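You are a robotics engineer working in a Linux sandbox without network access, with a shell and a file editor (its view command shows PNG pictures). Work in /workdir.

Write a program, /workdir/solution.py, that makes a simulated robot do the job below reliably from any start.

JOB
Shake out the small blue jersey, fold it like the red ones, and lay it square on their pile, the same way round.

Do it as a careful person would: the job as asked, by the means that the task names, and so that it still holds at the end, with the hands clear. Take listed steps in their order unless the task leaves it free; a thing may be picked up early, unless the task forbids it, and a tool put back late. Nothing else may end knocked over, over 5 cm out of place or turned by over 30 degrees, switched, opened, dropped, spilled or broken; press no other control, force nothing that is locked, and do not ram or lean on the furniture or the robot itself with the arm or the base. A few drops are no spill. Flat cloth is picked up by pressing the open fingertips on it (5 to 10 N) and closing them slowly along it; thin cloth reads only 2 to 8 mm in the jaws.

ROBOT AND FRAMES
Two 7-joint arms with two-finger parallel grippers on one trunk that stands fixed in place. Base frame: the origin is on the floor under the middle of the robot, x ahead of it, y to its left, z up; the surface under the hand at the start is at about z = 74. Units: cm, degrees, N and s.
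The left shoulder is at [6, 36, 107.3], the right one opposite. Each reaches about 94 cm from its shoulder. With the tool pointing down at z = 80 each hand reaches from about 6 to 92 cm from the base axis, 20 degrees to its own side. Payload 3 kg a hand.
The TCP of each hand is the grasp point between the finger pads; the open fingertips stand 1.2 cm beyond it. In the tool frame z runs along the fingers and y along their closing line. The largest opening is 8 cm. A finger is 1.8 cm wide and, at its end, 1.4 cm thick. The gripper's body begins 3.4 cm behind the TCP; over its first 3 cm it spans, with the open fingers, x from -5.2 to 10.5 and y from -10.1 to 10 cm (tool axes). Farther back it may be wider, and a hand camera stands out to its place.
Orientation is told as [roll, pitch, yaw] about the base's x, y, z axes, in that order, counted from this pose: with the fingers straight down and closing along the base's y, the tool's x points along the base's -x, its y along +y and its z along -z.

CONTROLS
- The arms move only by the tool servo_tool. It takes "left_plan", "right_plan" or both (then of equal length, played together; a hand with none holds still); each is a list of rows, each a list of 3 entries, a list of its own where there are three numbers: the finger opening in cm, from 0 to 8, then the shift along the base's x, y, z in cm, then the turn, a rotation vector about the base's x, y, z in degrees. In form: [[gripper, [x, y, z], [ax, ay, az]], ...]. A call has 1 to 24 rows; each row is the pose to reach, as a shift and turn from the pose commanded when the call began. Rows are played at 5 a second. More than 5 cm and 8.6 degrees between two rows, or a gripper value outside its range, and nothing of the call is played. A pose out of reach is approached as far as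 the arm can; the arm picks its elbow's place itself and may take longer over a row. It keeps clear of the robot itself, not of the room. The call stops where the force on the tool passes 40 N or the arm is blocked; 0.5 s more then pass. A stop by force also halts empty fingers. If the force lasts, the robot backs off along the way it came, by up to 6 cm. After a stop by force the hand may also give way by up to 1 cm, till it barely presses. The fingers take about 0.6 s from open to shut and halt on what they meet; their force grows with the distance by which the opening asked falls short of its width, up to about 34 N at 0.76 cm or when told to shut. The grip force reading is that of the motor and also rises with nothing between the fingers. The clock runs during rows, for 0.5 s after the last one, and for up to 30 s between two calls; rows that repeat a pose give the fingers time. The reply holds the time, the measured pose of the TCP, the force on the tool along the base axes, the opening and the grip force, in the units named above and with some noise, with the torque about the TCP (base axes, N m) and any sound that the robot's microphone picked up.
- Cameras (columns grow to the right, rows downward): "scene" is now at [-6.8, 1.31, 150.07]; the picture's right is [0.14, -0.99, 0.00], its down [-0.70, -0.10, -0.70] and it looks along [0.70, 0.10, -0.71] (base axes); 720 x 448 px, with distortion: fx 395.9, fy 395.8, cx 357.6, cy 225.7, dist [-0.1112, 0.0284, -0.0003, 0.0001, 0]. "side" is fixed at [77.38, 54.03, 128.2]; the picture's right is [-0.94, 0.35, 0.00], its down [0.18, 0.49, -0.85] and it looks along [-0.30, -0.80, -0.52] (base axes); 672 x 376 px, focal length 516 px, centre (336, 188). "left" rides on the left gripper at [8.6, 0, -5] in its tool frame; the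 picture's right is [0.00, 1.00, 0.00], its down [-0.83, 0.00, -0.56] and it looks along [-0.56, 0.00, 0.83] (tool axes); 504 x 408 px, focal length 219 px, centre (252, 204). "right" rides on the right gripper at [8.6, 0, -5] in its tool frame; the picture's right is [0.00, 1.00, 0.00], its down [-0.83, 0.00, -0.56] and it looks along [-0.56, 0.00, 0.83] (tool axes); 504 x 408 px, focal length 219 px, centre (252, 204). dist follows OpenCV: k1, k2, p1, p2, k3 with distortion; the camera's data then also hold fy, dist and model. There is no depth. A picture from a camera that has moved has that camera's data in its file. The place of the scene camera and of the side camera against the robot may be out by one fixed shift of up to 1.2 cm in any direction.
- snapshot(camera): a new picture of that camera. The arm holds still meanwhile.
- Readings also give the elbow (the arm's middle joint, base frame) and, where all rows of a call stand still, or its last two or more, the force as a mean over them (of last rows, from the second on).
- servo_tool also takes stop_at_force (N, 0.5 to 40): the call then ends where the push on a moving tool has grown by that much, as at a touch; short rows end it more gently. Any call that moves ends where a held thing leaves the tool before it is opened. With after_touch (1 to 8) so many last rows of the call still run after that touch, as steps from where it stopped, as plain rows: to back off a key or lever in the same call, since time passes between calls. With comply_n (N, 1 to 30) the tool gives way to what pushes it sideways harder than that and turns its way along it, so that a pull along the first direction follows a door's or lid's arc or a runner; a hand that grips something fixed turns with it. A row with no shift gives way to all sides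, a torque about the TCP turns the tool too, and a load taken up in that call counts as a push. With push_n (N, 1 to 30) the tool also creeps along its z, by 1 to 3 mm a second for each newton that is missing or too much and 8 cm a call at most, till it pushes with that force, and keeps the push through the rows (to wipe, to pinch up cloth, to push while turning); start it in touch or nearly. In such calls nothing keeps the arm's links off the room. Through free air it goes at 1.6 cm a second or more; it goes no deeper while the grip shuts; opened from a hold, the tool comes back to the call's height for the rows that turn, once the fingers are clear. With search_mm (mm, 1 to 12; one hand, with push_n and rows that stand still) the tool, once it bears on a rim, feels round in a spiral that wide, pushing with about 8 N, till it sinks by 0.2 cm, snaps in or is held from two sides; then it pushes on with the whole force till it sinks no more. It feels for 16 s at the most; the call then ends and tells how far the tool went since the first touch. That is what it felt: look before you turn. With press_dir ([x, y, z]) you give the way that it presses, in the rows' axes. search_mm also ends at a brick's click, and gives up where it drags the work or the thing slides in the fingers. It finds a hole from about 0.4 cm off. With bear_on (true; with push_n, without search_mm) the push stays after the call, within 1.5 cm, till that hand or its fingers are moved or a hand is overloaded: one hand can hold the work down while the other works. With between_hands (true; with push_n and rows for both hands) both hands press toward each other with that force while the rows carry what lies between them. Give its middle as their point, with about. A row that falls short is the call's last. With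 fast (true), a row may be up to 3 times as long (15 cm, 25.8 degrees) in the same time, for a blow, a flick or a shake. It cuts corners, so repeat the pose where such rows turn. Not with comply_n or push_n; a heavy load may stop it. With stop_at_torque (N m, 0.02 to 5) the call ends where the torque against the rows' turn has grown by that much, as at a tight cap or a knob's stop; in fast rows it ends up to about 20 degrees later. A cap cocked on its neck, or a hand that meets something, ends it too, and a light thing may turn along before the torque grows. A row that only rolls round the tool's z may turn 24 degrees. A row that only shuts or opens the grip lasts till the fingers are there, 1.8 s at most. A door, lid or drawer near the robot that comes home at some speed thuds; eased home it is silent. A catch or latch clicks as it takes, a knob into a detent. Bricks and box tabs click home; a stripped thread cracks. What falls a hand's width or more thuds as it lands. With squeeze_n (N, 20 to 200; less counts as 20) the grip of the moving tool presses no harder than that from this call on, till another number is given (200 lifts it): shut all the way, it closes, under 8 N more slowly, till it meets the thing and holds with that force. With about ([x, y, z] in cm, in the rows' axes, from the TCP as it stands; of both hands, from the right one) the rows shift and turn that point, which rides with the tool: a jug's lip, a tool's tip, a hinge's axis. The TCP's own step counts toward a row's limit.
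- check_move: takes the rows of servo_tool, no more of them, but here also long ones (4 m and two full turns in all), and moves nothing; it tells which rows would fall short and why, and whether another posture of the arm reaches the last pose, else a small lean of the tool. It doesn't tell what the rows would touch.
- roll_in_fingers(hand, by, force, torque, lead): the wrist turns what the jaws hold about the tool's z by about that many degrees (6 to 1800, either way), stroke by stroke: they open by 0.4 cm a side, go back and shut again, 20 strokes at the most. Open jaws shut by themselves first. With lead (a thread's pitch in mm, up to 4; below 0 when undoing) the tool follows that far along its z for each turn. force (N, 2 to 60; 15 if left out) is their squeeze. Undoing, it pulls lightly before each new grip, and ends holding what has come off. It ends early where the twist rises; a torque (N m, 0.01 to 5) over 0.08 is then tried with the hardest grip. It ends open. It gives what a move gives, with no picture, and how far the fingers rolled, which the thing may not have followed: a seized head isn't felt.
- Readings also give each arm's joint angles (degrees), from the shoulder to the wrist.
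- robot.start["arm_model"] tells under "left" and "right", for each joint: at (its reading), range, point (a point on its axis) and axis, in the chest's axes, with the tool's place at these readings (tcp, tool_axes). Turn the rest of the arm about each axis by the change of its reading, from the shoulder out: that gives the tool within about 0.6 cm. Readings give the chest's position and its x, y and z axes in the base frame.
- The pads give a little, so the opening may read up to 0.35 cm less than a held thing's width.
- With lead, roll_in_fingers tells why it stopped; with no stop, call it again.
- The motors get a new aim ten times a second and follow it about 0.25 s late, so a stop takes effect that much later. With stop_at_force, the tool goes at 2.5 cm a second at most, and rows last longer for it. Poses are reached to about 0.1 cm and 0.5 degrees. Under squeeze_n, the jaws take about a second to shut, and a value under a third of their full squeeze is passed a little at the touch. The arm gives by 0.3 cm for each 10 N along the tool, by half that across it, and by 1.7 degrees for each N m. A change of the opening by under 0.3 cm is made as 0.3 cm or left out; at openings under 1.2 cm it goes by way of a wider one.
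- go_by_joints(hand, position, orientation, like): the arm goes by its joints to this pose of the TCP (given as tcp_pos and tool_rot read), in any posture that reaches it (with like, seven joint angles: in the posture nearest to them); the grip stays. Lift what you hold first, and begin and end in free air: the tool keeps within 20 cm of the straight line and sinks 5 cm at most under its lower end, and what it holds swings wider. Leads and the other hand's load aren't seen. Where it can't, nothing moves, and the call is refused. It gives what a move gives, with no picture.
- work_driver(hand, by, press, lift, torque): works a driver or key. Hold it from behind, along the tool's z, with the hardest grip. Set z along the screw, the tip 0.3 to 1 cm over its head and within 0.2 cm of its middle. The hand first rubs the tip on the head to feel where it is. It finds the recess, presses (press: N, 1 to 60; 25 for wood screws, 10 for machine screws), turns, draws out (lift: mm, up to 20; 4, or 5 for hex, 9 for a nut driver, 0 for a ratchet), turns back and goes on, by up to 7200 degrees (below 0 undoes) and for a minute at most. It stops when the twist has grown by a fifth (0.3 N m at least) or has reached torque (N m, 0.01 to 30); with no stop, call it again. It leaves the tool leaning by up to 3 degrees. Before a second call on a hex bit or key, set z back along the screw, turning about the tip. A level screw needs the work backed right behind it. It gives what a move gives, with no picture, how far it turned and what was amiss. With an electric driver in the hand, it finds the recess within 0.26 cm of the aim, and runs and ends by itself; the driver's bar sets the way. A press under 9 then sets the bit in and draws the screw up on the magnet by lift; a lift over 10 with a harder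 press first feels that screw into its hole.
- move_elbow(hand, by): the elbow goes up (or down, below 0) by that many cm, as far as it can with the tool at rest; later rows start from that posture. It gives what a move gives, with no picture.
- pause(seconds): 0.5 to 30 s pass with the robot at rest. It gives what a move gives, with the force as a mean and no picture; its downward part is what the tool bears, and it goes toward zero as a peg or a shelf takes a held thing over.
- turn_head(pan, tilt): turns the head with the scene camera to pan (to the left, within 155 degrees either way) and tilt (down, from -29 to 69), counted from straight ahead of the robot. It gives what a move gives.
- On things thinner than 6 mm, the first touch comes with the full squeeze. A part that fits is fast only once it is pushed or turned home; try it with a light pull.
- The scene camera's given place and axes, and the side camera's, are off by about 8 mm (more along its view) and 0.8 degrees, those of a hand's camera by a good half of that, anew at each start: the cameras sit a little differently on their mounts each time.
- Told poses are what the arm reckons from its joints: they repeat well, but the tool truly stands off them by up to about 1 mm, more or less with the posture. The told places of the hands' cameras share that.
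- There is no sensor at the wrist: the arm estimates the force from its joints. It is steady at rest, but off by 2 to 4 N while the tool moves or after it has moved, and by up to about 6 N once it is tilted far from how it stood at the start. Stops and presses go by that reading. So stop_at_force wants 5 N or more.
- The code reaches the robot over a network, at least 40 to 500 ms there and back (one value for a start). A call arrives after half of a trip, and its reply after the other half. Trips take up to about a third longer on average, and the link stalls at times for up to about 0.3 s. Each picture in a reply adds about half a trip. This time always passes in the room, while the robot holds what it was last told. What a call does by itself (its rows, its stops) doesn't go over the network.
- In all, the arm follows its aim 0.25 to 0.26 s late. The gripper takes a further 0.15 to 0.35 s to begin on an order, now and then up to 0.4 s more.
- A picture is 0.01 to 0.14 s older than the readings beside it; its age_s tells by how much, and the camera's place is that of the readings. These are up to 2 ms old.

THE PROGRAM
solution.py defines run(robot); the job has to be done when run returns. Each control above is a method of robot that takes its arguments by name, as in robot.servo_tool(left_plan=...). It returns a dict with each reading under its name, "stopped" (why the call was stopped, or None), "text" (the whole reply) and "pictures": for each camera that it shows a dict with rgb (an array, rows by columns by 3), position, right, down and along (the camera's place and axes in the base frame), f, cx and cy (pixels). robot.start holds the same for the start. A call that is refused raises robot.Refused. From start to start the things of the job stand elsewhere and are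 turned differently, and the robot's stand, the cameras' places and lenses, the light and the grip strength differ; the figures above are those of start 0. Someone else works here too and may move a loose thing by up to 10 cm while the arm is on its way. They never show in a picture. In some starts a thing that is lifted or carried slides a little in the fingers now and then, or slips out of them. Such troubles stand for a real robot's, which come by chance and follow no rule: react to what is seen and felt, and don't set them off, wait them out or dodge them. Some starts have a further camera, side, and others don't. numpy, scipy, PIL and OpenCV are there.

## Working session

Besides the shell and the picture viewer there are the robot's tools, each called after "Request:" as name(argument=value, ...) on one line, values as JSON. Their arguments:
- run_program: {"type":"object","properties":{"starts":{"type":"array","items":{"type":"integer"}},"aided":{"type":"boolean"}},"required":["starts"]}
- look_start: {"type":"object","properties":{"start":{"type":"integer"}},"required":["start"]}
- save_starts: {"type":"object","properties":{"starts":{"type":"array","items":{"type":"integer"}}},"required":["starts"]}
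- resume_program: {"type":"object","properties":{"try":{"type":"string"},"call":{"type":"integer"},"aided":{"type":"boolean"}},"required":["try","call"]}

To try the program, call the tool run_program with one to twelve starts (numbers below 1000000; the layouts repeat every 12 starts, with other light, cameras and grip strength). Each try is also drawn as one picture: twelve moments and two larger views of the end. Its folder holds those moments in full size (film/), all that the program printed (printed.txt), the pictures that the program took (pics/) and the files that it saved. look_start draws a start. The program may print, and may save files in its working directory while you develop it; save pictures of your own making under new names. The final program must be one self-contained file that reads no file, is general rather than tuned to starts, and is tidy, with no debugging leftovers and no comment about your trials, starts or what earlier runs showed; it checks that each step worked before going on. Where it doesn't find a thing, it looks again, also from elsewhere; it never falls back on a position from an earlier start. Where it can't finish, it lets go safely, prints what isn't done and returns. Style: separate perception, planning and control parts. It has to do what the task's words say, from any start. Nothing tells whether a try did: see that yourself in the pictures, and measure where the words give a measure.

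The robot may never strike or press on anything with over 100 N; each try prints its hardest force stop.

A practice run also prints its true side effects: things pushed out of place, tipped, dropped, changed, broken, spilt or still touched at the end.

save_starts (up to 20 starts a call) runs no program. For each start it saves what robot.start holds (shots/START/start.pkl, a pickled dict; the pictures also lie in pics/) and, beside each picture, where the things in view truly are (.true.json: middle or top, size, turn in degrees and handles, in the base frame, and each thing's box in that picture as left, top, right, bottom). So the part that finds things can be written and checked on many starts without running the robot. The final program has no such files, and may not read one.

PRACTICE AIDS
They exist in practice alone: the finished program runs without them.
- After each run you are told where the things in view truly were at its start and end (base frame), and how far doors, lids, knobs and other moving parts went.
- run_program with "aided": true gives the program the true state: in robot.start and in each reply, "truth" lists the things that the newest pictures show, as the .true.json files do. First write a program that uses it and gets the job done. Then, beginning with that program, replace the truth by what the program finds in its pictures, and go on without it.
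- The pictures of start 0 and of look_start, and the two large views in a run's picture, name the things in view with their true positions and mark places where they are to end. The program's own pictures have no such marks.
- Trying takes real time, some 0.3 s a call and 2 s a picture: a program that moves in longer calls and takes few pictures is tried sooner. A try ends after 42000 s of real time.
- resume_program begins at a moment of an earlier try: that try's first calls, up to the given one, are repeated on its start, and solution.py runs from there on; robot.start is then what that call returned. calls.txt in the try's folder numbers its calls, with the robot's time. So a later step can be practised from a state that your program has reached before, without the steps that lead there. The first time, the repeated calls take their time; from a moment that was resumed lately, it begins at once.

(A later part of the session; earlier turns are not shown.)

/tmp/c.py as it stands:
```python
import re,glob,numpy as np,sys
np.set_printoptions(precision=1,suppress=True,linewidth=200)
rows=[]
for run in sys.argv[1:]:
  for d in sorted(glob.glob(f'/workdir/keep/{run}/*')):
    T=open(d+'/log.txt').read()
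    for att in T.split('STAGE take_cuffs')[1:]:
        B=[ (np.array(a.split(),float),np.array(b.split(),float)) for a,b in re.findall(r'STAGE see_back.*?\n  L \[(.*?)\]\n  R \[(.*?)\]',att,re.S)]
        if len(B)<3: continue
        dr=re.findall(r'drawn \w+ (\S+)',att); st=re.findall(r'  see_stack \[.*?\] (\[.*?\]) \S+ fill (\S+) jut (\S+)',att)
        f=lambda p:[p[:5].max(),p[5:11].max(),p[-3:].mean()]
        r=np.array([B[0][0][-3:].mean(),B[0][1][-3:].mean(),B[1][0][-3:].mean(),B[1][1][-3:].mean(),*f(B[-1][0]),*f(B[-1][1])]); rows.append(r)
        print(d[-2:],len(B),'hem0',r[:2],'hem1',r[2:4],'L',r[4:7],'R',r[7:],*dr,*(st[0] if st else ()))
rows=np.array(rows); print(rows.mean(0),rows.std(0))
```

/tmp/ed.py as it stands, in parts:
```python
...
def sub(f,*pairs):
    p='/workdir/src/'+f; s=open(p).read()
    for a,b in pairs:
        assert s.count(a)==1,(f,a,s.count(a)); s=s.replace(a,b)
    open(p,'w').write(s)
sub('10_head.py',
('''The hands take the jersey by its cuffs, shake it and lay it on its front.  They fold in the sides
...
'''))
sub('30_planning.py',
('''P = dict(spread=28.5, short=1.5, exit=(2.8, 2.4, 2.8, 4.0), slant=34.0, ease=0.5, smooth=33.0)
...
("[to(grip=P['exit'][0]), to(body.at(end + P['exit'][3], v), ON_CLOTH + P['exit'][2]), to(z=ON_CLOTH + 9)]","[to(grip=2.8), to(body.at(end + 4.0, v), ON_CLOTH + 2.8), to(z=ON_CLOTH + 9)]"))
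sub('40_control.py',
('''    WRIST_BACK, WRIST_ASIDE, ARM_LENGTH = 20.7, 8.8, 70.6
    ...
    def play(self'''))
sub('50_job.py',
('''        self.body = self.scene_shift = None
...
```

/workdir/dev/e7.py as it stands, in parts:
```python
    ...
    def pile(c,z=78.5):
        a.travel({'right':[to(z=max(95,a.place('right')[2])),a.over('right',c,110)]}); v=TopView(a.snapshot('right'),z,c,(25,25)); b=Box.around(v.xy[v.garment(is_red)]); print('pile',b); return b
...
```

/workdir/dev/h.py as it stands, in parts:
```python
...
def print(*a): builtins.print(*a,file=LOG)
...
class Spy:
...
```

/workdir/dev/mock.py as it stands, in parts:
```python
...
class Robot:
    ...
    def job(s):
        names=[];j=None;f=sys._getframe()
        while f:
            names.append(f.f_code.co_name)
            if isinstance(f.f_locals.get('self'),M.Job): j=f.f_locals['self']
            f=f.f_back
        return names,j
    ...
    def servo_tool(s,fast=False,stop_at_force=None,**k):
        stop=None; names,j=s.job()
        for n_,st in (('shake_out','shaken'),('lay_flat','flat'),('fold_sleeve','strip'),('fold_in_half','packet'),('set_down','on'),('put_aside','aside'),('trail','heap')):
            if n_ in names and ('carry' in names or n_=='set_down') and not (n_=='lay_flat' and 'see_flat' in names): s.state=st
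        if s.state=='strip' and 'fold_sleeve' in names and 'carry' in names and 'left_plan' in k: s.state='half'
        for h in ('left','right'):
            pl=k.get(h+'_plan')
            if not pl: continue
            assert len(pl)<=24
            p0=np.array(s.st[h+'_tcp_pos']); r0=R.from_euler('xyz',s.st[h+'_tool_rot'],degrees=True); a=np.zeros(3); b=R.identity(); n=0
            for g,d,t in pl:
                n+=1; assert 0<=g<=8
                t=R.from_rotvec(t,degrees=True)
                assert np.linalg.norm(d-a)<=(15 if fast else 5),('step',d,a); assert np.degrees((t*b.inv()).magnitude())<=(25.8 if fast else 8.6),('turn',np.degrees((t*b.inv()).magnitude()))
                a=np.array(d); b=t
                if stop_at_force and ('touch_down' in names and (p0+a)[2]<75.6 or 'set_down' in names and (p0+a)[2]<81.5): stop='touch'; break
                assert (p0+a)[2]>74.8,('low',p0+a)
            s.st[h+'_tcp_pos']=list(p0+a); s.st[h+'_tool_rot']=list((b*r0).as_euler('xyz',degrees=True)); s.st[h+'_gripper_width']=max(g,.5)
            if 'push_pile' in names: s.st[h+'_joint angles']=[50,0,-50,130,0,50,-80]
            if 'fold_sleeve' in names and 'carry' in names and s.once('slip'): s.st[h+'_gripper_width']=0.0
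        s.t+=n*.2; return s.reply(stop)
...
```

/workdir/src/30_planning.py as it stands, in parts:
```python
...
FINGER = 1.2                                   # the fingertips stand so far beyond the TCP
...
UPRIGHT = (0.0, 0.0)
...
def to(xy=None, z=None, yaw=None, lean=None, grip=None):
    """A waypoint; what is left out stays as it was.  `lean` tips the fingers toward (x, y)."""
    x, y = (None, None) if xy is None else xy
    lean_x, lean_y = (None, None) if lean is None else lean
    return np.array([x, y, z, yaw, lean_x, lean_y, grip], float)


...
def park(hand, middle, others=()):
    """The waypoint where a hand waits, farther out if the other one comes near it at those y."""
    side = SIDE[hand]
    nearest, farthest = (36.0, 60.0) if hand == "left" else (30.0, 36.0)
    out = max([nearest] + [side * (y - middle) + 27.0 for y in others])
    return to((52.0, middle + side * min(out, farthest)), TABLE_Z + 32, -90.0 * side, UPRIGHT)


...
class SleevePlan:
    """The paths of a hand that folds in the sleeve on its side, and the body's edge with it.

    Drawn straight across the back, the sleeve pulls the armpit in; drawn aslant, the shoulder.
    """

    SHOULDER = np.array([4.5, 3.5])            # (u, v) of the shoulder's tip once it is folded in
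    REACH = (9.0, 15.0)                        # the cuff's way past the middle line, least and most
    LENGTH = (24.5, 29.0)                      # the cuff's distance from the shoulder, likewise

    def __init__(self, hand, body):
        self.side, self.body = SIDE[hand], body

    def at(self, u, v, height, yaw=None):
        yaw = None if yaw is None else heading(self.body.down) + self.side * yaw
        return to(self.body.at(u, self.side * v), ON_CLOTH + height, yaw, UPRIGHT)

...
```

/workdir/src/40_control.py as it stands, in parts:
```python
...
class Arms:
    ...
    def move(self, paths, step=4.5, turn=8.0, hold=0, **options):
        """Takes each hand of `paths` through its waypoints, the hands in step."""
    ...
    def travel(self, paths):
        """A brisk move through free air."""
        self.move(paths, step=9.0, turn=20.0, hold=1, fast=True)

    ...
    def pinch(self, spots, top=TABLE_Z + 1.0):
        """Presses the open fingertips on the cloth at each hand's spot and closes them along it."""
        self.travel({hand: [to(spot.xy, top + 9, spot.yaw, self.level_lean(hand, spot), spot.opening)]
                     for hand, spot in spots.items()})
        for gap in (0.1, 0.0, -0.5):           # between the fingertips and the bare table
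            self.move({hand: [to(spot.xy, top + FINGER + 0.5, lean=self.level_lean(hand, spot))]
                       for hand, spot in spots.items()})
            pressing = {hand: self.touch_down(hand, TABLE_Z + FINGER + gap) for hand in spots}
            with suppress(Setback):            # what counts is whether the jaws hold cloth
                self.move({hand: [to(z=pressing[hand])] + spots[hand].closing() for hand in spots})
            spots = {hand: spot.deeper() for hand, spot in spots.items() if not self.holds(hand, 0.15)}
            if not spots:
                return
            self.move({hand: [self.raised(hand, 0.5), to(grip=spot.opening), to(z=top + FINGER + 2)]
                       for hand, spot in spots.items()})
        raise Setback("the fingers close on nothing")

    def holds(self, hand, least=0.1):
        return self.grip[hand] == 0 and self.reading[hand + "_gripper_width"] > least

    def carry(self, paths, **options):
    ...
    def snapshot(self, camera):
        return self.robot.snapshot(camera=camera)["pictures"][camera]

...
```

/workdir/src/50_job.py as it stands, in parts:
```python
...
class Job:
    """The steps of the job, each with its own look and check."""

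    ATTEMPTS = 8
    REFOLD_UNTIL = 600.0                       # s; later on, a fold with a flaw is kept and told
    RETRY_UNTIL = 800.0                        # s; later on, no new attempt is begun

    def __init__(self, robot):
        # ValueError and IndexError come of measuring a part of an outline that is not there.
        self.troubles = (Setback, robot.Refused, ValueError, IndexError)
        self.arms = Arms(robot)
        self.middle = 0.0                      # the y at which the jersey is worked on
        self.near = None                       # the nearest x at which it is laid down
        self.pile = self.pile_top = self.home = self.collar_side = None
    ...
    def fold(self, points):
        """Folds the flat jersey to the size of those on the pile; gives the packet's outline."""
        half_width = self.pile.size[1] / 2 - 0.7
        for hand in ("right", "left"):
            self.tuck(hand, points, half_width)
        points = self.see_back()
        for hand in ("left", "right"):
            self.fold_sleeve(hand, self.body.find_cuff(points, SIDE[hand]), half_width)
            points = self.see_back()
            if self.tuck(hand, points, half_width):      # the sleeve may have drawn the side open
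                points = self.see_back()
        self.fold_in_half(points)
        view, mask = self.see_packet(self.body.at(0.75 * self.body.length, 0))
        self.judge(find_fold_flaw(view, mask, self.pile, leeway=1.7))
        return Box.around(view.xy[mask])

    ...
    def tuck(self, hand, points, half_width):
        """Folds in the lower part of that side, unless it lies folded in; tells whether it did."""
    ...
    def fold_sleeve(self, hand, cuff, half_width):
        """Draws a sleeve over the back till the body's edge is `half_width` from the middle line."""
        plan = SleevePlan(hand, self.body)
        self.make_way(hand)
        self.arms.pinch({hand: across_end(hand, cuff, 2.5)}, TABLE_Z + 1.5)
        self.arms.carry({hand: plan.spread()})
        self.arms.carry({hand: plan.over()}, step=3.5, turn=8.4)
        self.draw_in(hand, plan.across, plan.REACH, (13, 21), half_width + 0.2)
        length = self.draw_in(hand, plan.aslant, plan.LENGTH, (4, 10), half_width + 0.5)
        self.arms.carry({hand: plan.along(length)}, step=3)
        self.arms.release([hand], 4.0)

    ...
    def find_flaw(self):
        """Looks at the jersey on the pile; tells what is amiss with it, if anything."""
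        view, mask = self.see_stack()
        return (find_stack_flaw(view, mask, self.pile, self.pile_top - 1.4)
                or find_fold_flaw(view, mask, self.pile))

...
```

```bash
cd /workdir; cat > /tmp/ed3.py <<'E'
exec(open('/tmp/ed.py').read().split("sub('10_head.py'")[0])
sub('30_planning.py',
('REACH = (9.0, 15.0)  ','REACH = (9.5, 15.0)  '),
('LENGTH = (24.5, 29.0)','LENGTH = (25.5, 29.0)'))
sub('40_control.py',
('''if not self.holds(hand, 0.15)}''','''if not self.has_pinched(hand)}'''),
('''    def holds(self, hand, least=0.1):
        return self.grip[hand] == 0 and self.reading[hand + "_gripper_width"] > least
''','''    def has_pinched(self, hand):
        return self.holds(hand, 0.15) and self.reading[hand + "_gripper_force"] > 1.2

    def holds(self, hand, least=0.1):
        return self.grip[hand] == 0 and self.reading[hand + "_gripper_width"] > least
'''))
sub('50_job.py',
('REFOLD_UNTIL = 600.0 ','REFOLD_UNTIL = 850.0 '),
('RETRY_UNTIL = 800.0  ','RETRY_UNTIL = 1200.0 '),
('''        for hand in ("right", "left"):
            self.tuck(hand, points, half_width)
''','''        self.tuck("right", points, half_width + 0.9)     # the next pinch draws this side in a little
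        self.tuck("left", points, half_width + 0.3)
'''),
('(13, 21), half_width + 0.2)','(13, 21), half_width)'),
('(4, 10), half_width + 0.5)','(5, 11), half_width - 0.2)'))
E
python3 /tmp/ed3.py; sed -i "s/s.st\[h+'_gripper_width'\]=max(g,.5)/s.st[h+'_gripper_width']=max(g,.5); s.st[h+'_gripper_force']=30*(g==0)/" dev/mock.py
cat > dev/e18.py <<'E'
def pats(job,k):
    a=job.arms; c=job.pile.centre; top=job.pile_top+FINGER
    def profile():
        print('STAGE profile')
        a.travel({'right':[to(c+(0,19),96,-90,(0,-20),8.0)]}); a.move({'right':[to(z=83)]},hold=1); a.snapshot('right'); a.move({'right':[to(z=96)]})
    profile(); print('STAGE pats',k)
    spots,w={0:([(-5.5,-2),(-5.5,2),(-2,2),(-2,-2)],8.0),1:([(-5.5,0),(-2,0),(1.5,0)],2.0),2:([(1,0),(-2.5,0),(-5.5,0),(-5.5,-3.5),(-5.5,3.5)],4.0)}[k]
    for d in spots:
        a.travel({'right':[to(c+d,top+7,0,UPRIGHT,w)]})
        a.move({'right':[to(z=top+(2.6 if k==1 else 1.8))]},step=0.5,stop_at_force=7)
        if k==1: a.move({'right':[to(grip=8.0)]})
        a.move({'right':[to(z=top+7)]},hold=1); a.snapshot('right')
    profile(); print('JUDGE after pats',job.find_flaw()); job.park()
_run=run
def run(robot):
    import traceback
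    k=int(abs(robot.start['left_tcp_pos'][0])*100)%3
    robot=Spy(robot); robot.joints=True
    keep={n:getattr(Job,n) for n in('judge','do','RETRY_UNTIL')}
    def judge(s,flaw): print('JUDGE',flaw)
    def do(s):
        r=keep['do'](s); print('RESULT',r); pats(s,k); return r
    Job.judge=judge; Job.do=do; Job.RETRY_UNTIL=250
    try: _run(robot)
    except Exception: print(traceback.format_exc())
    finally:
        for n,f in keep.items(): setattr(Job,n,f)
E
dev/mk2.sh dev/w.py dev/e18.py; python3 dev/mock.py 60 62 63 64 65 2>/dev/null; grep -n "Traceback\|Error\|Done\|done\|Setback\|pats" /tmp/mock/log.txt | cut -c1-150; rm -rf keep/src027; cp -r src keep/src027
```

```text
60 t 386
62 t 376
63 t 357
64 t 386
65 t 355
309:STAGE pats 2
340:JUDGE after pats None
342:Done.
651:STAGE pats 1
677:JUDGE after pats None
679:Done.
948:STAGE pats 0
975:JUDGE after pats None
977:Done.
1286:STAGE pats 2
1317:JUDGE after pats None
1319:Done.
1588:STAGE pats 1
1614:JUDGE after pats None
1616:Done.
```

Request:
run_program(starts=[72,73,74,75,76,77,78,79,80,81,82,83], aided=true)

```text
start 72: the program ran to its end; ended at 372 s after 201 calls; force stops 0; side effects: none; picture: runs/027_start72/film.png
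truly, at the start (base frame, cm): small blue jersey middle [69.5, 1.0, 76.2], its own corners (two of the hem, then the upper outer ends) [[63.6, -0.8, 74.2], [62.0, 4.6, 74.2], [71.2, 4.2, 75.4], [76.9, 1.1, 75.7]], the middle of its top edge [68.2, 13.1, 74.2], 20% lying open; hall light switch middle [55.0, -59.6, 110.9], turned to 50.0 degrees (shut 0.0, open 50.0); folded red jersey middle [67.5, -40.6, 77.8], turned -89.0 degrees; folded red jersey middle [67.0, -41.0, 75.3], turned -91.0 degrees
truly, at the end (base frame, cm): small blue jersey middle [68.0, -39.6, 80.5], its own corners (two of the hem, then the upper outer ends) [[74.6, -46.0, 80.3], [76.3, -34.5, 80.2], [69.8, -44.3, 81.0], [70.7, -36.2, 80.4]], the middle of its top edge [76.5, -41.1, 80.2], 23% lying open; hall light switch middle [55.0, -59.6, 110.9], turned to 50.0 degrees (shut 0.0, open 50.0); folded red jersey middle [69.0, -39.5, 77.8], turned -89.0 degrees; folded red jersey middle [69.0, -39.8, 75.3], turned -91.0 degrees
truly, parts that move: hall light switch turns from 0 (shut) to 50 (open) degrees: 50 at the start, 50 to 50 on the way, 50 at the end

start 73: the program ran to its end; ended at 469 s after 211 calls; force stops 0; side effects: none; picture: runs/027_start73/film.png
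truly, at the start (base frame, cm): small blue jersey middle [63.2, 9.1, 76.2], its own corners (two of the hem, then the upper outer ends) [[57.1, 10.0, 74.2], [58.0, 15.6, 74.2], [66.1, 11.2, 75.4], [69.9, 5.9, 75.7]], the middle of its top edge [67.2, 20.6, 74.2], 20% lying open; folded red jersey middle [62.5, -35.6, 77.8], turned -89.0 degrees; hall light switch middle [50.0, -54.6, 110.9], turned to 50.0 degrees (shut 0.0, open 50.0); folded red jersey middle [62.0, -36.0, 75.3], turned -91.0 degrees
truly, at the end (base frame, cm): small blue jersey middle [62.8, -35.3, 80.4], its own corners (two of the hem, then the upper outer ends) [[68.9, -39.0, 80.2], [68.4, -30.4, 80.2], [67.8, -38.2, 80.7], [67.3, -32.3, 79.7]], the middle of its top edge [73.0, -36.5, 79.7], 24% lying open; hall light switch middle [50.0, -54.6, 110.9], turned to 50.0 degrees (shut 0.0, open 50.0); folded red jersey middle [63.5, -35.2, 77.8], turned -88.0 degrees; folded red jersey middle [63.4, -35.4, 75.3], turned -90.0 degrees
truly, parts that move: hall light switch turns from 0 (shut) to 50 (open) degrees: 50 at the start, 50 to 50 on the way, 50 at the end

start 74: the program ran to its end; ended at 425 s after 197 calls; force stops 0; side effects: none; picture: runs/027_start74/film.png
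truly, at the start (base frame, cm): small blue jersey middle [64.5, -6.6, 76.2], its own corners (two of the hem, then the upper outer ends) [[58.3, -6.2, 74.2], [58.6, -0.7, 74.2], [67.2, -4.2, 75.4], [71.5, -9.1, 75.7]], the middle of its top edge [67.4, 5.2, 74.2], 20% lying open; folded red jersey middle [67.5, -50.6, 77.8], turned -89.0 degrees; hall light switch middle [55.0, -69.6, 110.9], turned to 50.0 degrees (shut 0.0, open 50.0); folded red jersey middle [67.0, -51.0, 75.3], turned -91.0 degrees
truly, at the end (base frame, cm): small blue jersey middle [68.5, -50.6, 80.3], its own corners (two of the hem, then the upper outer ends) [[76.0, -56.3, 80.2], [76.6, -45.6, 80.2], [70.2, -53.0, 79.6], [68.8, -47.4, 81.1]], the middle of its top edge [74.8, -48.5, 81.4], 26% lying open; folded red jersey middle [68.9, -49.3, 77.8], turned -89.0 degrees; hall light switch middle [55.0, -69.6, 110.9], turned to 50.0 degrees (shut 0.0, open 50.0); folded red jersey middle [69.0, -49.7, 75.3], turned -91.0 degrees
truly, parts that move: hall light switch turns from 0 (shut) to 50 (open) degrees: 50 at the start, 50 to 50 on the way, 50 at the end

start 75: the program ran to its end; ended at 444 s after 211 calls; force stops 0; side effects: none; picture: runs/027_start75/film.png
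truly, at the start (base frame, cm): small blue jersey middle [68.1, -4.0, 76.2], its own corners (two of the hem, then the upper outer ends) [[62.0, -4.6, 74.2], [61.6, 1.0, 74.2], [70.5, -1.3, 75.4], [75.4, -5.5, 75.7]], the middle of its top edge [69.4, 8.1, 74.2], 20% lying open; hall light switch middle [55.0, -59.6, 110.9], turned to 50.0 degrees (shut 0.0, open 50.0); folded red jersey middle [67.5, -40.6, 77.8], turned -89.0 degrees; folded red jersey middle [67.0, -41.0, 75.3], turned -91.0 degrees
truly, at the end (base frame, cm): small blue jersey middle [66.4, -40.1, 80.5], its own corners (two of the hem, then the upper outer ends) [[74.0, -45.6, 80.0], [74.0, -36.3, 80.7], [69.8, -41.8, 80.0], [68.3, -35.9, 80.8]], the middle of its top edge [74.8, -39.2, 79.7], 24% lying open; hall light switch middle [55.0, -59.6, 110.9], turned to 50.0 degrees (shut 0.0, open 50.0); folded red jersey middle [68.0, -40.3, 77.8], turned -89.0 degrees; folded red jersey middle [67.9, -40.5, 75.3], turned -90.0 degrees
truly, parts that move: hall light switch turns from 0 (shut) to 50 (open) degrees: 50 at the start, 50 to 50 on the way, 50 at the end

start 76: the program ran to its end; ended at 404 s after 203 calls; force stops 0; side effects: none; picture: runs/027_start76/film.png
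truly, at the start (base frame, cm): small blue jersey middle [72.6, -5.1, 76.2], its own corners (two of the hem, then the upper outer ends) [[66.5, -6.1, 74.2], [65.6, -0.6, 74.2], [74.7, -2.1, 75.4], [80.0, -5.9, 75.7]], the middle of its top edge [72.9, 7.1, 74.2], 20% lying open; folded red jersey middle [72.5, -40.6, 77.8], turned -89.0 degrees; folded red jersey middle [72.0, -41.0, 75.3], turned -91.0 degrees
truly, at the end (base frame, cm): small blue jersey middle [72.3, -39.7, 80.6], its own corners (two of the hem, then the upper outer ends) [[79.6, -41.8, 79.8], [78.0, -33.5, 80.6], [76.5, -41.1, 80.5], [75.9, -34.4, 81.1]], the middle of its top edge [82.4, -40.3, 79.7], 22% lying open; hall light switch middle [60.0, -59.6, 110.9], turned to 50.0 degrees (shut 0.0, open 50.0); folded red jersey middle [73.7, -40.2, 77.8], turned -89.0 degrees; folded red jersey middle [73.6, -40.4, 75.3], turned -91.0 degrees
truly, parts that move: hall light switch turns from 0 (shut) to 50 (open) degrees: 50 at the start, 50 to 50 on the way, 50 at the end

start 77: the program ran to its end; ended at 373 s after 205 calls; force stops 0; side effects: none; picture: runs/027_start77/film.png
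truly, at the start (base frame, cm): small blue jersey middle [76.5, -13.6, 76.2], its own corners (two of the hem, then the upper outer ends) [[70.3, -13.0, 74.2], [70.9, -7.5, 74.2], [79.3, -11.4, 75.4], [83.3, -16.5, 75.7]], the middle of its top edge [79.9, -2.0, 74.2], 20% lying open; folded red jersey middle [72.5, -50.6, 77.8], turned -89.0 degrees; folded red jersey middle [72.0, -51.0, 75.3], turned -91.0 degrees
truly, at the end (base frame, cm): small blue jersey middle [72.5, -50.5, 80.6], its own corners (two of the hem, then the upper outer ends) [[81.0, -55.1, 80.9], [78.2, -43.2, 80.3], [74.5, -58.0, 80.9], [74.9, -47.8, 80.5]], the middle of its top edge [80.8, -50.4, 79.7], 24% lying open; hall light switch middle [60.0, -69.6, 110.9], turned to 50.0 degrees (shut 0.0, open 50.0); folded red jersey middle [73.8, -50.9, 77.8], turned -90.0 degrees; folded red jersey middle [73.7, -51.1, 75.3], turned -91.0 degrees
truly, parts that move: hall light switch turns from 0 (shut) to 50 (open) degrees: 50 at the start, 50 to 50 on the way, 50 at the end

start 78: the program ran to its end; ended at 437 s after 209 calls; force stops 0; side effects: none; picture: runs/027_start78/film.png
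truly, at the start (base frame, cm): small blue jersey middle [71.1, 1.9, 76.2], its own corners (two of the hem, then the upper outer ends) [[65.3, 3.9, 74.2], [67.2, 9.2, 74.2], [74.4, 3.5, 75.4], [77.1, -2.5, 75.7]], the middle of its top edge [77.2, 12.4, 74.2], 20% lying open; folded red jersey middle [67.5, -35.6, 77.8], turned -89.0 degrees; hall light switch middle [55.0, -54.6, 110.9], turned to 50.0 degrees (shut 0.0, open 50.0); folded red jersey middle [67.0, -36.0, 75.3], turned -91.0 degrees
truly, at the end (base frame, cm): small blue jersey middle [67.9, -35.6, 80.4], its own corners (two of the hem, then the upper outer ends) [[76.1, -37.9, 79.9], [73.7, -30.4, 81.1], [72.5, -37.7, 80.5], [71.2, -33.9, 79.9]], the middle of its top edge [77.1, -36.3, 80.0], 23% lying open; hall light switch middle [55.0, -54.6, 110.9], turned to 50.0 degrees (shut 0.0, open 50.0); folded red jersey middle [68.9, -35.8, 77.8], turned -89.0 degrees; folded red jersey middle [68.8, -36.0, 75.3], turned -91.0 degrees
truly, parts that move: hall light switch turns from 0 (shut) to 50 (open) degrees: 50 at the start, 50 to 50 on the way, 50 at the end

start 79: the program ran to its end; ended at 448 s after 234 calls; force stops 0; side effects: none; picture: runs/027_start79/film.png
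truly, at the start (base frame, cm): small blue jersey middle [69.5, 3.6, 76.2], its own corners (two of the hem, then the upper outer ends) [[63.7, 5.8, 74.2], [65.7, 11.0, 74.2], [72.8, 5.1, 75.4], [75.4, -0.9, 75.7]], the middle of its top edge [75.9, 14.0, 74.2], 20% lying open; hall light switch middle [55.0, -59.6, 110.9], turned to 50.0 degrees (shut 0.0, open 50.0); folded red jersey middle [67.5, -40.6, 77.8], turned -89.0 degrees; folded red jersey middle [67.0, -41.0, 75.3], turned -91.0 degrees
truly, at the end (base frame, cm): small blue jersey middle [66.9, -39.4, 80.4], its own corners (two of the hem, then the upper outer ends) [[73.8, -43.6, 79.6], [74.6, -36.1, 80.1], [70.5, -42.4, 80.5], [69.8, -34.1, 80.8]], the middle of its top edge [76.1, -39.5, 79.7], 26% lying open; hall light switch middle [55.0, -59.6, 110.9], turned to 50.0 degrees (shut 0.0, open 50.0); folded red jersey middle [68.4, -40.2, 77.8], turned -88.0 degrees; folded red jersey middle [68.3, -40.4, 75.3], turned -90.0 degrees
truly, parts that move: hall light switch turns from 0 (shut) to 50 (open) degrees: 50 at the start, 50 to 50 on the way, 50 at the end

start 80: the program ran to its end; ended at 383 s after 194 calls; force stops 0; side effects: none; picture: runs/027_start80/film.png
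truly, at the start (base frame, cm): small blue jersey middle [70.9, -9.1, 76.2], its own corners (two of the hem, then the upper outer ends) [[64.7, -9.5, 74.2], [64.4, -3.9, 74.2], [73.3, -6.4, 75.4], [78.1, -10.8, 75.7]], the middle of its top edge [72.4, 2.9, 74.2], 20% lying open; folded red jersey middle [67.5, -50.6, 77.8], turned -89.0 degrees; hall light switch middle [55.0, -69.6, 110.9], turned to 50.0 degrees (shut 0.0, open 50.0); folded red jersey middle [67.0, -51.0, 75.3], turned -91.0 degrees
truly, at the end (base frame, cm): small blue jersey middle [67.1, -50.3, 80.6], its own corners (two of the hem, then the upper outer ends) [[74.0, -57.8, 80.3], [73.3, -46.3, 80.8], [72.8, -53.2, 80.1], [70.9, -46.3, 81.1]], the middle of its top edge [77.0, -50.5, 79.5], 23% lying open; folded red jersey middle [68.6, -51.0, 77.8], turned -88.0 degrees; hall light switch middle [55.0, -69.6, 110.9], turned to 50.0 degrees (shut 0.0, open 50.0); folded red jersey middle [68.5, -51.3, 75.3], turned -91.0 degrees
truly, parts that move: hall light switch turns from 0 (shut) to 50 (open) degrees: 50 at the start, 50 to 50 on the way, 50 at the end

start 81: the program ran to its end; ended at 460 s after 240 calls; force stops 0; side effects: none; picture: runs/027_start81/film.png
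truly, at the start (base frame, cm): small blue jersey middle [66.6, 2.5, 76.2], its own corners (two of the hem, then the upper outer ends) [[60.9, 4.8, 74.2], [63.0, 9.9, 74.2], [70.0, 3.9, 75.4], [72.5, -2.2, 75.7]], the middle of its top edge [73.2, 12.7, 74.2], 20% lying open; folded red jersey middle [62.5, -35.6, 77.8], turned -89.0 degrees; folded red jersey middle [62.0, -36.0, 75.3], turned -91.0 degrees; hall light switch middle [50.0, -54.6, 110.9], turned to 50.0 degrees (shut 0.0, open 50.0)
truly, at the end (base frame, cm): small blue jersey middle [62.7, -35.1, 80.4], its own corners (two of the hem, then the upper outer ends) [[68.3, -39.1, 79.7], [66.8, -31.0, 80.0], [65.4, -43.0, 80.3], [67.4, -32.2, 79.9]], the middle of its top edge [73.1, -34.2, 79.2], 25% lying open; hall light switch middle [50.0, -54.6, 110.9], turned to 50.0 degrees (shut 0.0, open 50.0); folded red jersey middle [63.7, -35.2, 77.8], turned -88.0 degrees; folded red jersey middle [63.6, -35.5, 75.3], turned -89.0 degrees
truly, parts that move: hall light switch turns from 0 (shut) to 50 (open) degrees: 50 at the start, 50 to 50 on the way, 50 at the end

start 82: the program ran to its end; ended at 365 s after 205 calls; force stops 0; side effects: none; picture: runs/027_start82/film.png
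truly, at the start (base frame, cm): small blue jersey middle [65.7, 4.0, 76.2], its own corners (two of the hem, then the upper outer ends) [[59.7, 5.2, 74.2], [60.9, 10.7, 74.2], [68.8, 5.9, 75.4], [72.3, 0.4, 75.7]], the middle of its top edge [70.5, 15.2, 74.2], 19% lying open; folded red jersey middle [67.5, -40.6, 77.8], turned -89.0 degrees; folded red jersey middle [67.0, -41.0, 75.3], turned -91.0 degrees
truly, at the end (base frame, cm): small blue jersey middle [67.5, -40.0, 80.4], its own corners (two of the hem, then the upper outer ends) [[74.5, -43.2, 79.9], [74.2, -35.0, 80.9], [71.9, -41.1, 80.2], [70.9, -36.7, 80.4]], the middle of its top edge [77.5, -40.4, 79.7], 23% lying open; hall light switch middle [55.0, -59.6, 110.9], turned to 50.0 degrees (shut 0.0, open 50.0); folded red jersey middle [69.0, -40.5, 77.8], turned -89.0 degrees; folded red jersey middle [68.9, -40.8, 75.3], turned -91.0 degrees
truly, parts that move: hall light switch turns from 0 (shut) to 50 (open) degrees: 50 at the start, 50 to 50 on the way, 50 at the end

start 83: the program ran to its end; ended at 445 s after 198 calls; force stops 0; side effects: none; picture: runs/027_start83/film.png
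truly, at the start (base frame, cm): small blue jersey middle [76.1, -5.9, 76.2], its own corners (two of the hem, then the upper outer ends) [[69.9, -5.4, 74.2], [70.5, 0.2, 74.2], [78.9, -3.6, 75.4], [83.0, -8.7, 75.7]], the middle of its top edge [79.5, 5.7, 74.2], 19% lying open; folded red jersey middle [72.5, -50.6, 77.8], turned -89.0 degrees; folded red jersey middle [72.0, -51.0, 75.3], turned -91.0 degrees
truly, at the end (base frame, cm): small blue jersey middle [72.0, -49.2, 80.3], its own corners (two of the hem, then the upper outer ends) [[80.2, -54.2, 79.8], [77.9, -42.2, 80.3], [72.5, -57.2, 80.1], [73.9, -46.5, 80.3]], the middle of its top edge [81.0, -48.9, 79.7], 26% lying open; folded red jersey middle [73.3, -50.1, 77.8], turned -87.0 degrees; hall light switch middle [60.0, -69.6, 110.9], turned to 50.0 degrees (shut 0.0, open 50.0); folded red jersey middle [73.3, -50.0, 75.3], turned -90.0 degrees
truly, parts that move: hall light switch turns from 0 (shut) to 50 (open) degrees: 50 at the start, 50 to 50 on the way, 50 at the end
```

```bash
cd /workdir; mkdir -p keep/027; for k in $(seq 72 83); do [ -d keep/027/$k ] || cp -r runs/027_start$k keep/027/$k; done; ls keep/027/72 keep/027/72/pics | head -12; for k in $(seq 72 83); do echo "== $k"; grep -E "^JUDGE|^RESULT|STAGE pats|Setback|  see_stack|Traceback" keep/027/$k/log.txt | cut -c1-170; awk '/^RESULT/{f=1} f&&/blue jersey/{print}' keep/027/$k/log.txt | grep -o "top_z': [0-9.]*" | cut -d' ' -f2 | tr '\n' ' '; echo; done; python3 /tmp/c.py 027; python3 /tmp/d.py 027
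```

```text
keep/027/72:
calls.txt
film
film.png
log.txt
pics
printed.txt
solution.py

keep/027/72/pics:
000_left.json
000_left.png
== 72
JUDGE None
  see_stack [44.2  5.1] [17.1 18.8] -4.4 fill 0.94 jut 0.5 print 76 [ 9.4 15.9] [-2.3 -0.2] -3 over [-0.4  0.8 -0.3  0.6]
JUDGE None
  see_stack [ 68.7 -38.6] [17.1 18.8] -2.5 fill 0.94 jut 0.4 print 72 [ 9.4 15.9] [-2.3 -0.2] -2 over [-2.  -0.4  1.   1.7]
  see_stack [ 68.7 -38.6] [17.2 18.9] -1.6 fill 0.94 jut 0.6 print 72 [ 9.4 15.8] [-2.4 -0.2] -4 over [-0.5  0.7 -0.4  0.6]
RESULT None
STAGE pats 1
  see_stack [ 68.6 -38.9] [17.5 18.9] -3.7 fill 0.94 jut 0.6 print 76 [ 9.7 15.8] [-2.2 -0.4] -1 over [-0.1  1.  -0.4  0.5]
JUDGE after pats None
83.7 83.2 83.0 83.0 83.0 83.0 
== 73
JUDGE None
  see_stack [44.1  8.1] [16.9 18.9] -1.8 fill 0.95 jut 0.5 print 86 [ 9.6 15.9] [-0.6 -0.5] -5 over [-1.4  0.9  0.2  0.2]
JUDGE None
  see_stack [ 64.1 -35.3] [17. 19.] 0.0 fill 0.95 jut 0.4 print 81 [ 9.6 15.8] [-0.5 -0.4] -4 over [-2.2  0.5  1.1  0.8]
  see_stack [ 64.  -35.3] [17. 19.] 1.3 fill 0.95 jut 0.5 print 81 [ 9.6 15.8] [-0.6 -0.4] -4 over [-0.6  0.6 -0.6  0.6]
RESULT None
STAGE pats 2
  see_stack [ 63.9 -35.4] [17.4 19.1] 1.8 fill 0.95 jut 0.5 print 83 [ 9.9 15.9] [-0.5 -0.4] -5 over [-0.4  0.6 -0.4  0.6]
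JUDGE after pats None
83.1 83.1 83.0 83.0 83.0 82.9 82.9 82.9 
== 74
JUDGE None
  see_stack [46.9  1.6] [17.9 19.1] -12.2 fill 0.88 jut 1.6 print 65 [13.4 16.5] [-3.4  0.5] -27 over [-0.7  2.   1.8 -0.3]
JUDGE a part of the jersey sticks out
  see_stack [ 69.3 -50. ] [17.9 19.3] -7.0 fill 0.88 jut 1.6 print 64 [ 8.8 15.4] [-4.4  1.2] 12 over [-2.3  0.9  2.7  1. ]
  see_stack [ 69.3 -50. ] [18.2 19.3] -6.8 fill 0.88 jut 1.6 print 63 [ 8.8 15.4] [-4.6  1.2] 12 over [0.  1.  0.3 0.9]
RESULT a part of the jersey sticks out
STAGE pats 0
  see_stack [ 69.2 -50.1] [18.5 19.7] -6.9 fill 0.88 jut 1.6 print 65 [ 9.1 15.4] [-4.7  1.2] 11 over [0.4 1.3 0.4 1. ]
JUDGE after pats a part of the jersey sticks out
83.8 83.2 83.0 83.0 82.8 82.8 82.8 
== 75
JUDGE None
  see_stack [44.7  4.7] [17.2 18.2] -1.6 fill 0.95 jut 0.7 print 79 [ 9.9 15.7] [-2.   0.2] 2 over [-0.2  0.1 -0.8  0.5]
JUDGE None
  see_stack [ 67.1 -40.1] [17.2 18.3] 1.0 fill 0.95 jut 0.6 print 79 [10.  15.8] [-2.   0.3] 2 over [-0.6  0.1 -0.2  0.9]
  see_stack [ 67.1 -40.1] [17.2 18.2] 1.0 fill 0.95 jut 0.4 print 80 [10.  15.8] [-2.   0.3] 2 over [-0.5  0.4 -0.5  0.3]
RESULT None
STAGE pats 2
  see_stack [ 67.  -40.1] [17.6 18.1] 1.0 fill 0.95 jut 0.4 print 81 [10.1 15.6] [-1.9  0.2] 3 over [-0.1  0.4 -0.5  0.2]
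JUDGE after pats None
83.5 83.3 83.0 82.9 82.9 82.9 82.9 82.9 
== 76
JUDGE None
  see_stack [46.3  3.2] [16.9 18.5] -2.9 fill 0.93 jut 0.8 print 84 [10.1 15.6] [-0.7 -0. ] -1 over [-0.8  0.3 -0.4  0.4]
JUDGE None
  see_stack [ 73.9 -39.9] [17.  18.4] 0.0 fill 0.93 jut 0.7 print 79 [10.3 15.6] [-0.5 -0. ] 0 over [-1.9  0.1  0.7  0.8]
  see_stack [ 74.  -39.9] [17.  18.4] 0.0 fill 0.93 jut 0.7 print 81 [10.3 15.8] [-0.7 -0.1] 0 over [-0.8  0.4 -0.6  0.4]
RESULT None
STAGE pats 2
  see_stack [ 73.8 -39.8] [17.4 18.2] 0.0 fill 0.93 jut 0.6 print 81 [10.1 15.8] [-0.7 -0.3] -3 over [-0.4  0.2 -0.6  0.3]
JUDGE after pats None
83.5 83.4 83.3 83.0 83.0 82.9 82.9 82.9 
== 77
JUDGE None
  see_stack [43.8 -1. ] [17.7 17.8] 0.0 fill 0.95 jut 0.6 print 83 [10. 16.] [-2.   0.3] 3 over [-0.6  0.1  0.   0.3]
JUDGE None
  see_stack [ 73.9 -50.6] [17.4 18.2] 0.0 fill 0.94 jut 0.8 print 82 [10.1 16.2] [-2.   0.4] 3 over [-2.   0.5  1.2  0.3]
  see_stack [ 73.9 -50.7] [17.4 18. ] -1.1 fill 0.95 jut 0.4 print 83 [10.2 16.2] [-2.2  0.5] 4 over [-0.6  0.3 -0.4  0.3]
RESULT None
STAGE pats 1
  see_stack [ 73.8 -51. ] [17.8 19.2] 0.0 fill 0.92 jut 0.6 print 88 [ 9.9 17.1] [-2.3  0.5] 2 over [-0.2  1.3 -0.4  0.3]
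JUDGE after pats None
83.5 83.1 83.2 83.2 83.2 83.2 
== 78
JUDGE None
  see_stack [46.2  7.8] [16.6 19.4] 0.0 fill 0.9 jut 1.3 print 81 [ 9.3 15.8] [-1.  -0.2] 0 over [-1.1  1.  -0.5  0.8]
JUDGE None
  see_stack [ 69.6 -36.2] [16.6 19.4] 0.0 fill 0.9 jut 1.3 print 74 [ 9.3 15.8] [-1. -0.] 0 over [-2.5  1.4  0.9  0.5]
  see_stack [ 69.5 -36.1] [16.6 19.4] 0.0 fill 0.91 jut 1.3 print 75 [ 9.3 15.8] [-1. -0.] 0 over [-0.7  0.8 -0.7  1. ]
RESULT None
STAGE pats 2
  see_stack [ 69.3 -36.1] [17.  19.4] 0.0 fill 0.9 jut 1.3 print 76 [ 9.5 15.6] [-0.9 -0.1] 0 over [-0.3  0.8 -0.7  1. ]
JUDGE after pats None
83.2 83.1 82.9 82.7 82.7 82.6 82.6 82.6 
== 79
Setback: stopped in row 11 (left hand): the held thing left the tool; the commanded pose is now the measured one.
JUDGE the jersey is not folded to the size of the red ones
  see_stack [44.9  2.6] [17.1 20.1] -2.9 fill 0.94 jut 1.2 print 80 [ 9.5 15.6] [-1.9  0.3] 3 over [-0.4  1.  -0.4  1.4]
JUDGE the jersey is not folded to the size of the red ones
  see_stack [ 68.1 -39.4] [17.  20.2] -1.2 fill 0.94 jut 1.0 print 74 [ 9.5 15.6] [-1.9  0.5] 1 over [-1.4  0.6  0.2  2. ]
  see_stack [ 68.1 -39.4] [17.1 20.2] -1.1 fill 0.94 jut 1.2 print 75 [ 9.7 15.6] [-1.9  0.5] 1 over [-0.5  1.3 -0.5  1.2]
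RESULT the jersey is not folded to the size of the red ones
STAGE pats 1
  see_stack [ 67.9 -39.3] [17.4 20.3] -1.2 fill 0.94 jut 1.0 print 82 [ 9.7 16.5] [-1.8  0.5] 3 over [-0.2  1.3 -0.6  1.4]
JUDGE after pats the jersey is not folded to the size of the red ones
83.3 83.2 83.1 83.0 83.0 83.0 
== 80
JUDGE None
  see_stack [45.7 -2.4] [17.  19.2] 0.0 fill 0.92 jut 1.2 print 81 [ 9.7 15.7] [ 0.2 -0.2] 2 over [-0.8  0.7 -0.5  0.8]
JUDGE None
  see_stack [ 68.7 -51.3] [16.8 19.6] 0.0 fill 0.92 jut 1.4 print 75 [ 9.6 15.5] [ 0.1 -0.1] 2 over [-1.9  1.3  0.5  0.5]
  see_stack [ 68.6 -51.2] [16.8 19.3] 0.9 fill 0.93 jut 1.1 print 76 [ 9.7 15.5] [ 0.1 -0.1] 1 over [-0.7  0.8 -0.7  0.8]
RESULT None
STAGE pats 1
  see_stack [ 68.4 -50.9] [17.  19.2] 0.0 fill 0.94 jut 1.0 print 79 [ 9.9 16.2] [0.1 0.1] 0 over [-0.3  0.4 -0.9  1.2]
JUDGE after pats None
83.6 83.6 83.5 83.3 83.3 83.3 
== 81
Setback: the hem does not lie straight.
JUDGE None
  see_stack [44.7  7.7] [16.8 20.3] -1.3 fill 0.94 jut 0.6 print 77 [ 9.8 15.4] [0.6 0.4] 3 over [-1.3  1.4 -0.2  1.1]
JUDGE None
  see_stack [ 64.3 -35.5] [17.  20.2] 0.0 fill 0.94 jut 0.8 print 77 [ 9.8 15.5] [0.6 0.5] 6 over [-2.   1.1  1.   1.2]
  see_stack [ 64.4 -35.6] [17.  20.3] 2.5 fill 0.94 jut 0.8 print 78 [ 9.9 15.4] [0.5 0.5] 3 over [-0.7  1.3 -0.5  1.1]
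RESULT None
STAGE pats 2
  see_stack [ 64.2 -35.6] [17.4 20.2] 1.5 fill 0.94 jut 0.7 print 78 [10.  15.4] [0.6 0.5] 4 over [-0.3  1.3 -0.5  1.1]
JUDGE after pats None
83.3 83.2 83.1 83.1 83.0 83.0 83.0 83.0 
== 82
JUDGE None
  see_stack [47.1  3.7] [17. 19.] 0.0 fill 0.92 jut 1.0 print 76 [ 9.4 15.7] [-0.3  0.1] 1 over [-0.6  0.9 -0.7  0.4]
JUDGE None
  see_stack [ 69.4 -40.7] [16.8 19. ] 0.0 fill 0.94 jut 0.9 print 75 [ 9.6 15.9] [-0.3  0.3] 3 over [-2.   0.9  0.9  0.6]
  see_stack [ 69.4 -40.7] [17.2 19.2] 0.0 fill 0.91 jut 1.2 print 74 [ 9.6 15.7] [-0.5  0.3] 3 over [-0.6  0.8 -0.6  0.6]
RESULT None
STAGE pats 2
  see_stack [ 69.1 -40.8] [17.4 19. ] 0.0 fill 0.93 jut 1.0 print 75 [ 9.6 15.5] [-0.2  0.3] 3 over [-0.2  0.8 -0.6  0.6]
JUDGE after pats None
83.9 83.9 83.5 83.5 83.6 83.4 83.4 83.4 
== 83
JUDGE the jersey is not folded to the size of the red ones
  see_stack [45.2  0.4] [17.  20.6] 0.0 fill 0.93 jut 0.9 print 75 [ 9.3 15.7] [-1.1  0.5] 3 over [-0.7  1.  -0.7  1.8]
JUDGE the jersey is not folded to the size of the red ones
  see_stack [ 73.3 -49. ] [16.9 20.4] 3.2 fill 0.94 jut 0.6 print 74 [ 9.4 15.7] [-1.1  0.8] 3 over [-1.1  0.6  0.5  2.1]
  see_stack [ 73.3 -49. ] [17.  20.3] 3.4 fill 0.94 jut 0.7 print 75 [ 9.5 15.8] [-1.2  0.7] 3 over [-0.7  1.3 -0.7  1.3]
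RESULT the jersey is not folded to the size of the red ones
STAGE pats 0
  see_stack [ 73.1 -49. ] [17.3 20.4] 3.0 fill 0.94 jut 0.8 print 76 [ 9.6 15.5] [-1.1  0.6] 3 over [-0.3  1.3 -0.7  1.4]
JUDGE after pats the jersey is not folded to the size of the red ones
83.5 83.5 83.6 83.6 83.2 83.2 83.2 
72 3 hem0 [8.8 8.9] hem1 [8.7 7.6] L [8.3 8.8 8.6] R [8.2 8.8 7.5] 15.0 27.7 15.0 26.3 [17.1 18.8] 0.94 0.5
73 3 hem0 [ 8.9 10.3] hem1 [ 8.9 10.3] L [8.1 8.9 8.7] R [ 8.3  9.2 10. ] 12.9 26.7 14.2 25.5 [16.9 18.9] 0.95 0.5
74 3 hem0 [8.6 7. ] hem1 [8.5 6.6] L [8.  9.5 8.5] R [7.7 9.5 6.6] 15.0 25.5 12.3 25.5 [17.9 19.1] 0.88 1.6
75 3 hem0 [8.7 8.8] hem1 [8.7 9.3] L [8.  8.8 8.5] R [8.5 9.4 9.2] 12.0 28.2 15.0 27.9 [17.2 18.2] 0.95 0.7
76 3 hem0 [7.5 7.9] hem1 [7.6 7.6] L [8.6 8.9 7.5] R [8.  9.2 7.6] 13.3 26.0 12.5 25.5 [16.9 18.5] 0.93 0.8
77 3 hem0 [8.7 8.7] hem1 [9.  7.8] L [8.1 8.7 8.4] R [8.6 9.  7.8] 11.9 27.3 11.8 25.5 [17.7 17.8] 0.95 0.6
78 3 hem0 [8.3 8.2] hem1 [8.9 8.1] L [8.6 9.3 8.4] R [7.9 9.1 8.1] 14.7 27.5 15.0 25.5 [16.6 19.4] 0.9 1.3
79 3 hem0 [9.  8.3] hem1 [8.9 8.3] L [8.7 9.2 8.8] R [ 8.2 10.1  8.4] 14.0 26.3 13.2 25.5 [17.1 20.1] 0.94 1.2
80 3 hem0 [8.3 7.5] hem1 [8.3 7.3] L [9.1 8.9 8.2] R [8.2 9.3 7.4] 10.7 25.5 15.0 25.5 [17.  19.2] 0.92 1.2
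81 3 hem0 [9.3 9.1] hem1 [9.5 9.7] L [8.1 9.3 9.4] R [8.8 9.3 9.5] 13.3 25.5 14.5 25.5 [16.8 20.3] 0.94 0.6
82 3 hem0 [8.  8.2] hem1 [8.5 7.6] L [9.  9.1 8.5] R [8.  9.1 7.6] 11.7 26.4 15.0 25.5 [17. 19.] 0.92 1.0
83 3 hem0 [ 9.4 10.8] hem1 [ 9.7 10.9] L [8.3 9.6 9.4] R [ 8.9  9.8 10.8] 14.8 29.0 10.0 25.5 [17.  20.6] 0.93 0.9
[8.6 8.6 8.8 8.4 8.4 9.1 8.6 8.3 9.3 8.4] [0.5 1.  0.5 1.3 0.4 0.3 0.5 0.3 0.3 1.2]
72 15.0 27.7 15.0 26.3 | Rv [-3.9 -3.8 -3.5 -3.3 -4.5] R [ 7.8 -4.5  2.2] L [9.4 5.5 2.5] | pk v [-3.8  4.4] [17.1 18.8] 0.94 0.5
73 12.9 26.7 14.2 25.5 | Rv [-7.8 -3.9 -2.1 -1.1 -0.9] R [ 8.1 -0.9  1.2] L [9.  2.6 2.4] | pk v [-1.4  3.1] [16.9 18.9] 0.95 0.5
74 15.0 25.5 12.3 25.5 | Rv [-6.7 -3.9 -1.4 -1.6] R [ 7.6 -1.6  2. ] L [9.5 0.8 1.8] | pk v [-2.6  0.5] [17.9 19.1] 0.88 1.6
75 12.0 28.2 15.0 27.9 | Rv [-3.5 -3.5 -2.3 -1.4 -1.4] R [ 7.9 -1.4  1. ] L [9.4 4.5 4.1] | pk v [-1.2  3.4] [17.2 18.2] 0.95 0.7
76 13.3 26.0 12.5 25.5 | Rv [-6.8 -4.  -3.6 -0.7  0. ] R [7.3 0.  1. ] L [8.6 6.3 2.7] | pk v [-0.1  4.9] [16.9 18.5] 0.93 0.8
77 11.9 27.3 11.8 25.5 | Rv [-8.8 -8.  -7.3 -5.2 -5.2] R [ 8.8 -5.2  3.7] L [8.3 3.  1.7] | pk v [-5.5  3.2] [17.7 17.8] 0.95 0.6
78 14.7 27.5 15.0 25.5 | Rv [-3.7 -1.4 -0.4 -0.2 -0.1] R [ 6.7 -0.1  1.9] L [6.7 2.6 2.2] | pk v [-0.7  1.2] [16.6 19.4] 0.9 1.3
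79 14.0 26.3 13.2 25.5 | Rv [-7.1 -4.3 -3.5 -2.2 -1.9] R [ 6.9 -1.9  0.7] L [8.6 4.  2.5] | pk v [-1.8  4.4] [17.1 20.1] 0.94 1.2
80 10.7 25.5 15.0 25.5 | Rv [-2.9 -1.3 -0.6 -0.2 -0.8] R [ 6.9 -0.8  2.9] L [7.9 5.2 2.3] | pk v [1.3 5.1] [17.  19.2] 0.92 1.2
81 13.3 25.5 14.5 25.5 | Rv [-10.4  -8.9  -7.2  -6.8  -6.8] R [ 9.7 -6.8  4.2] L [9.2 3.2 2.9] | pk v [-6.9  2.7] [16.8 20.3] 0.94 0.6
82 11.7 26.4 15.0 25.5 | Rv [-2.5 -1.5 -0.1  0.3  0.9] R [7.5 0.9 1.6] L [7.5 4.1 2.5] | pk v [0.6 3.3] [17. 19.] 0.92 1.0
83 14.8 29.0 10.0 25.5 | Rv [-9.9 -8.9 -6.1 -6.5] R [ 9.8 -6.5  4.5] L [9.  3.1 1.4] | pk v [-7.7  2.2] [17.  20.6] 0.93 0.9
```

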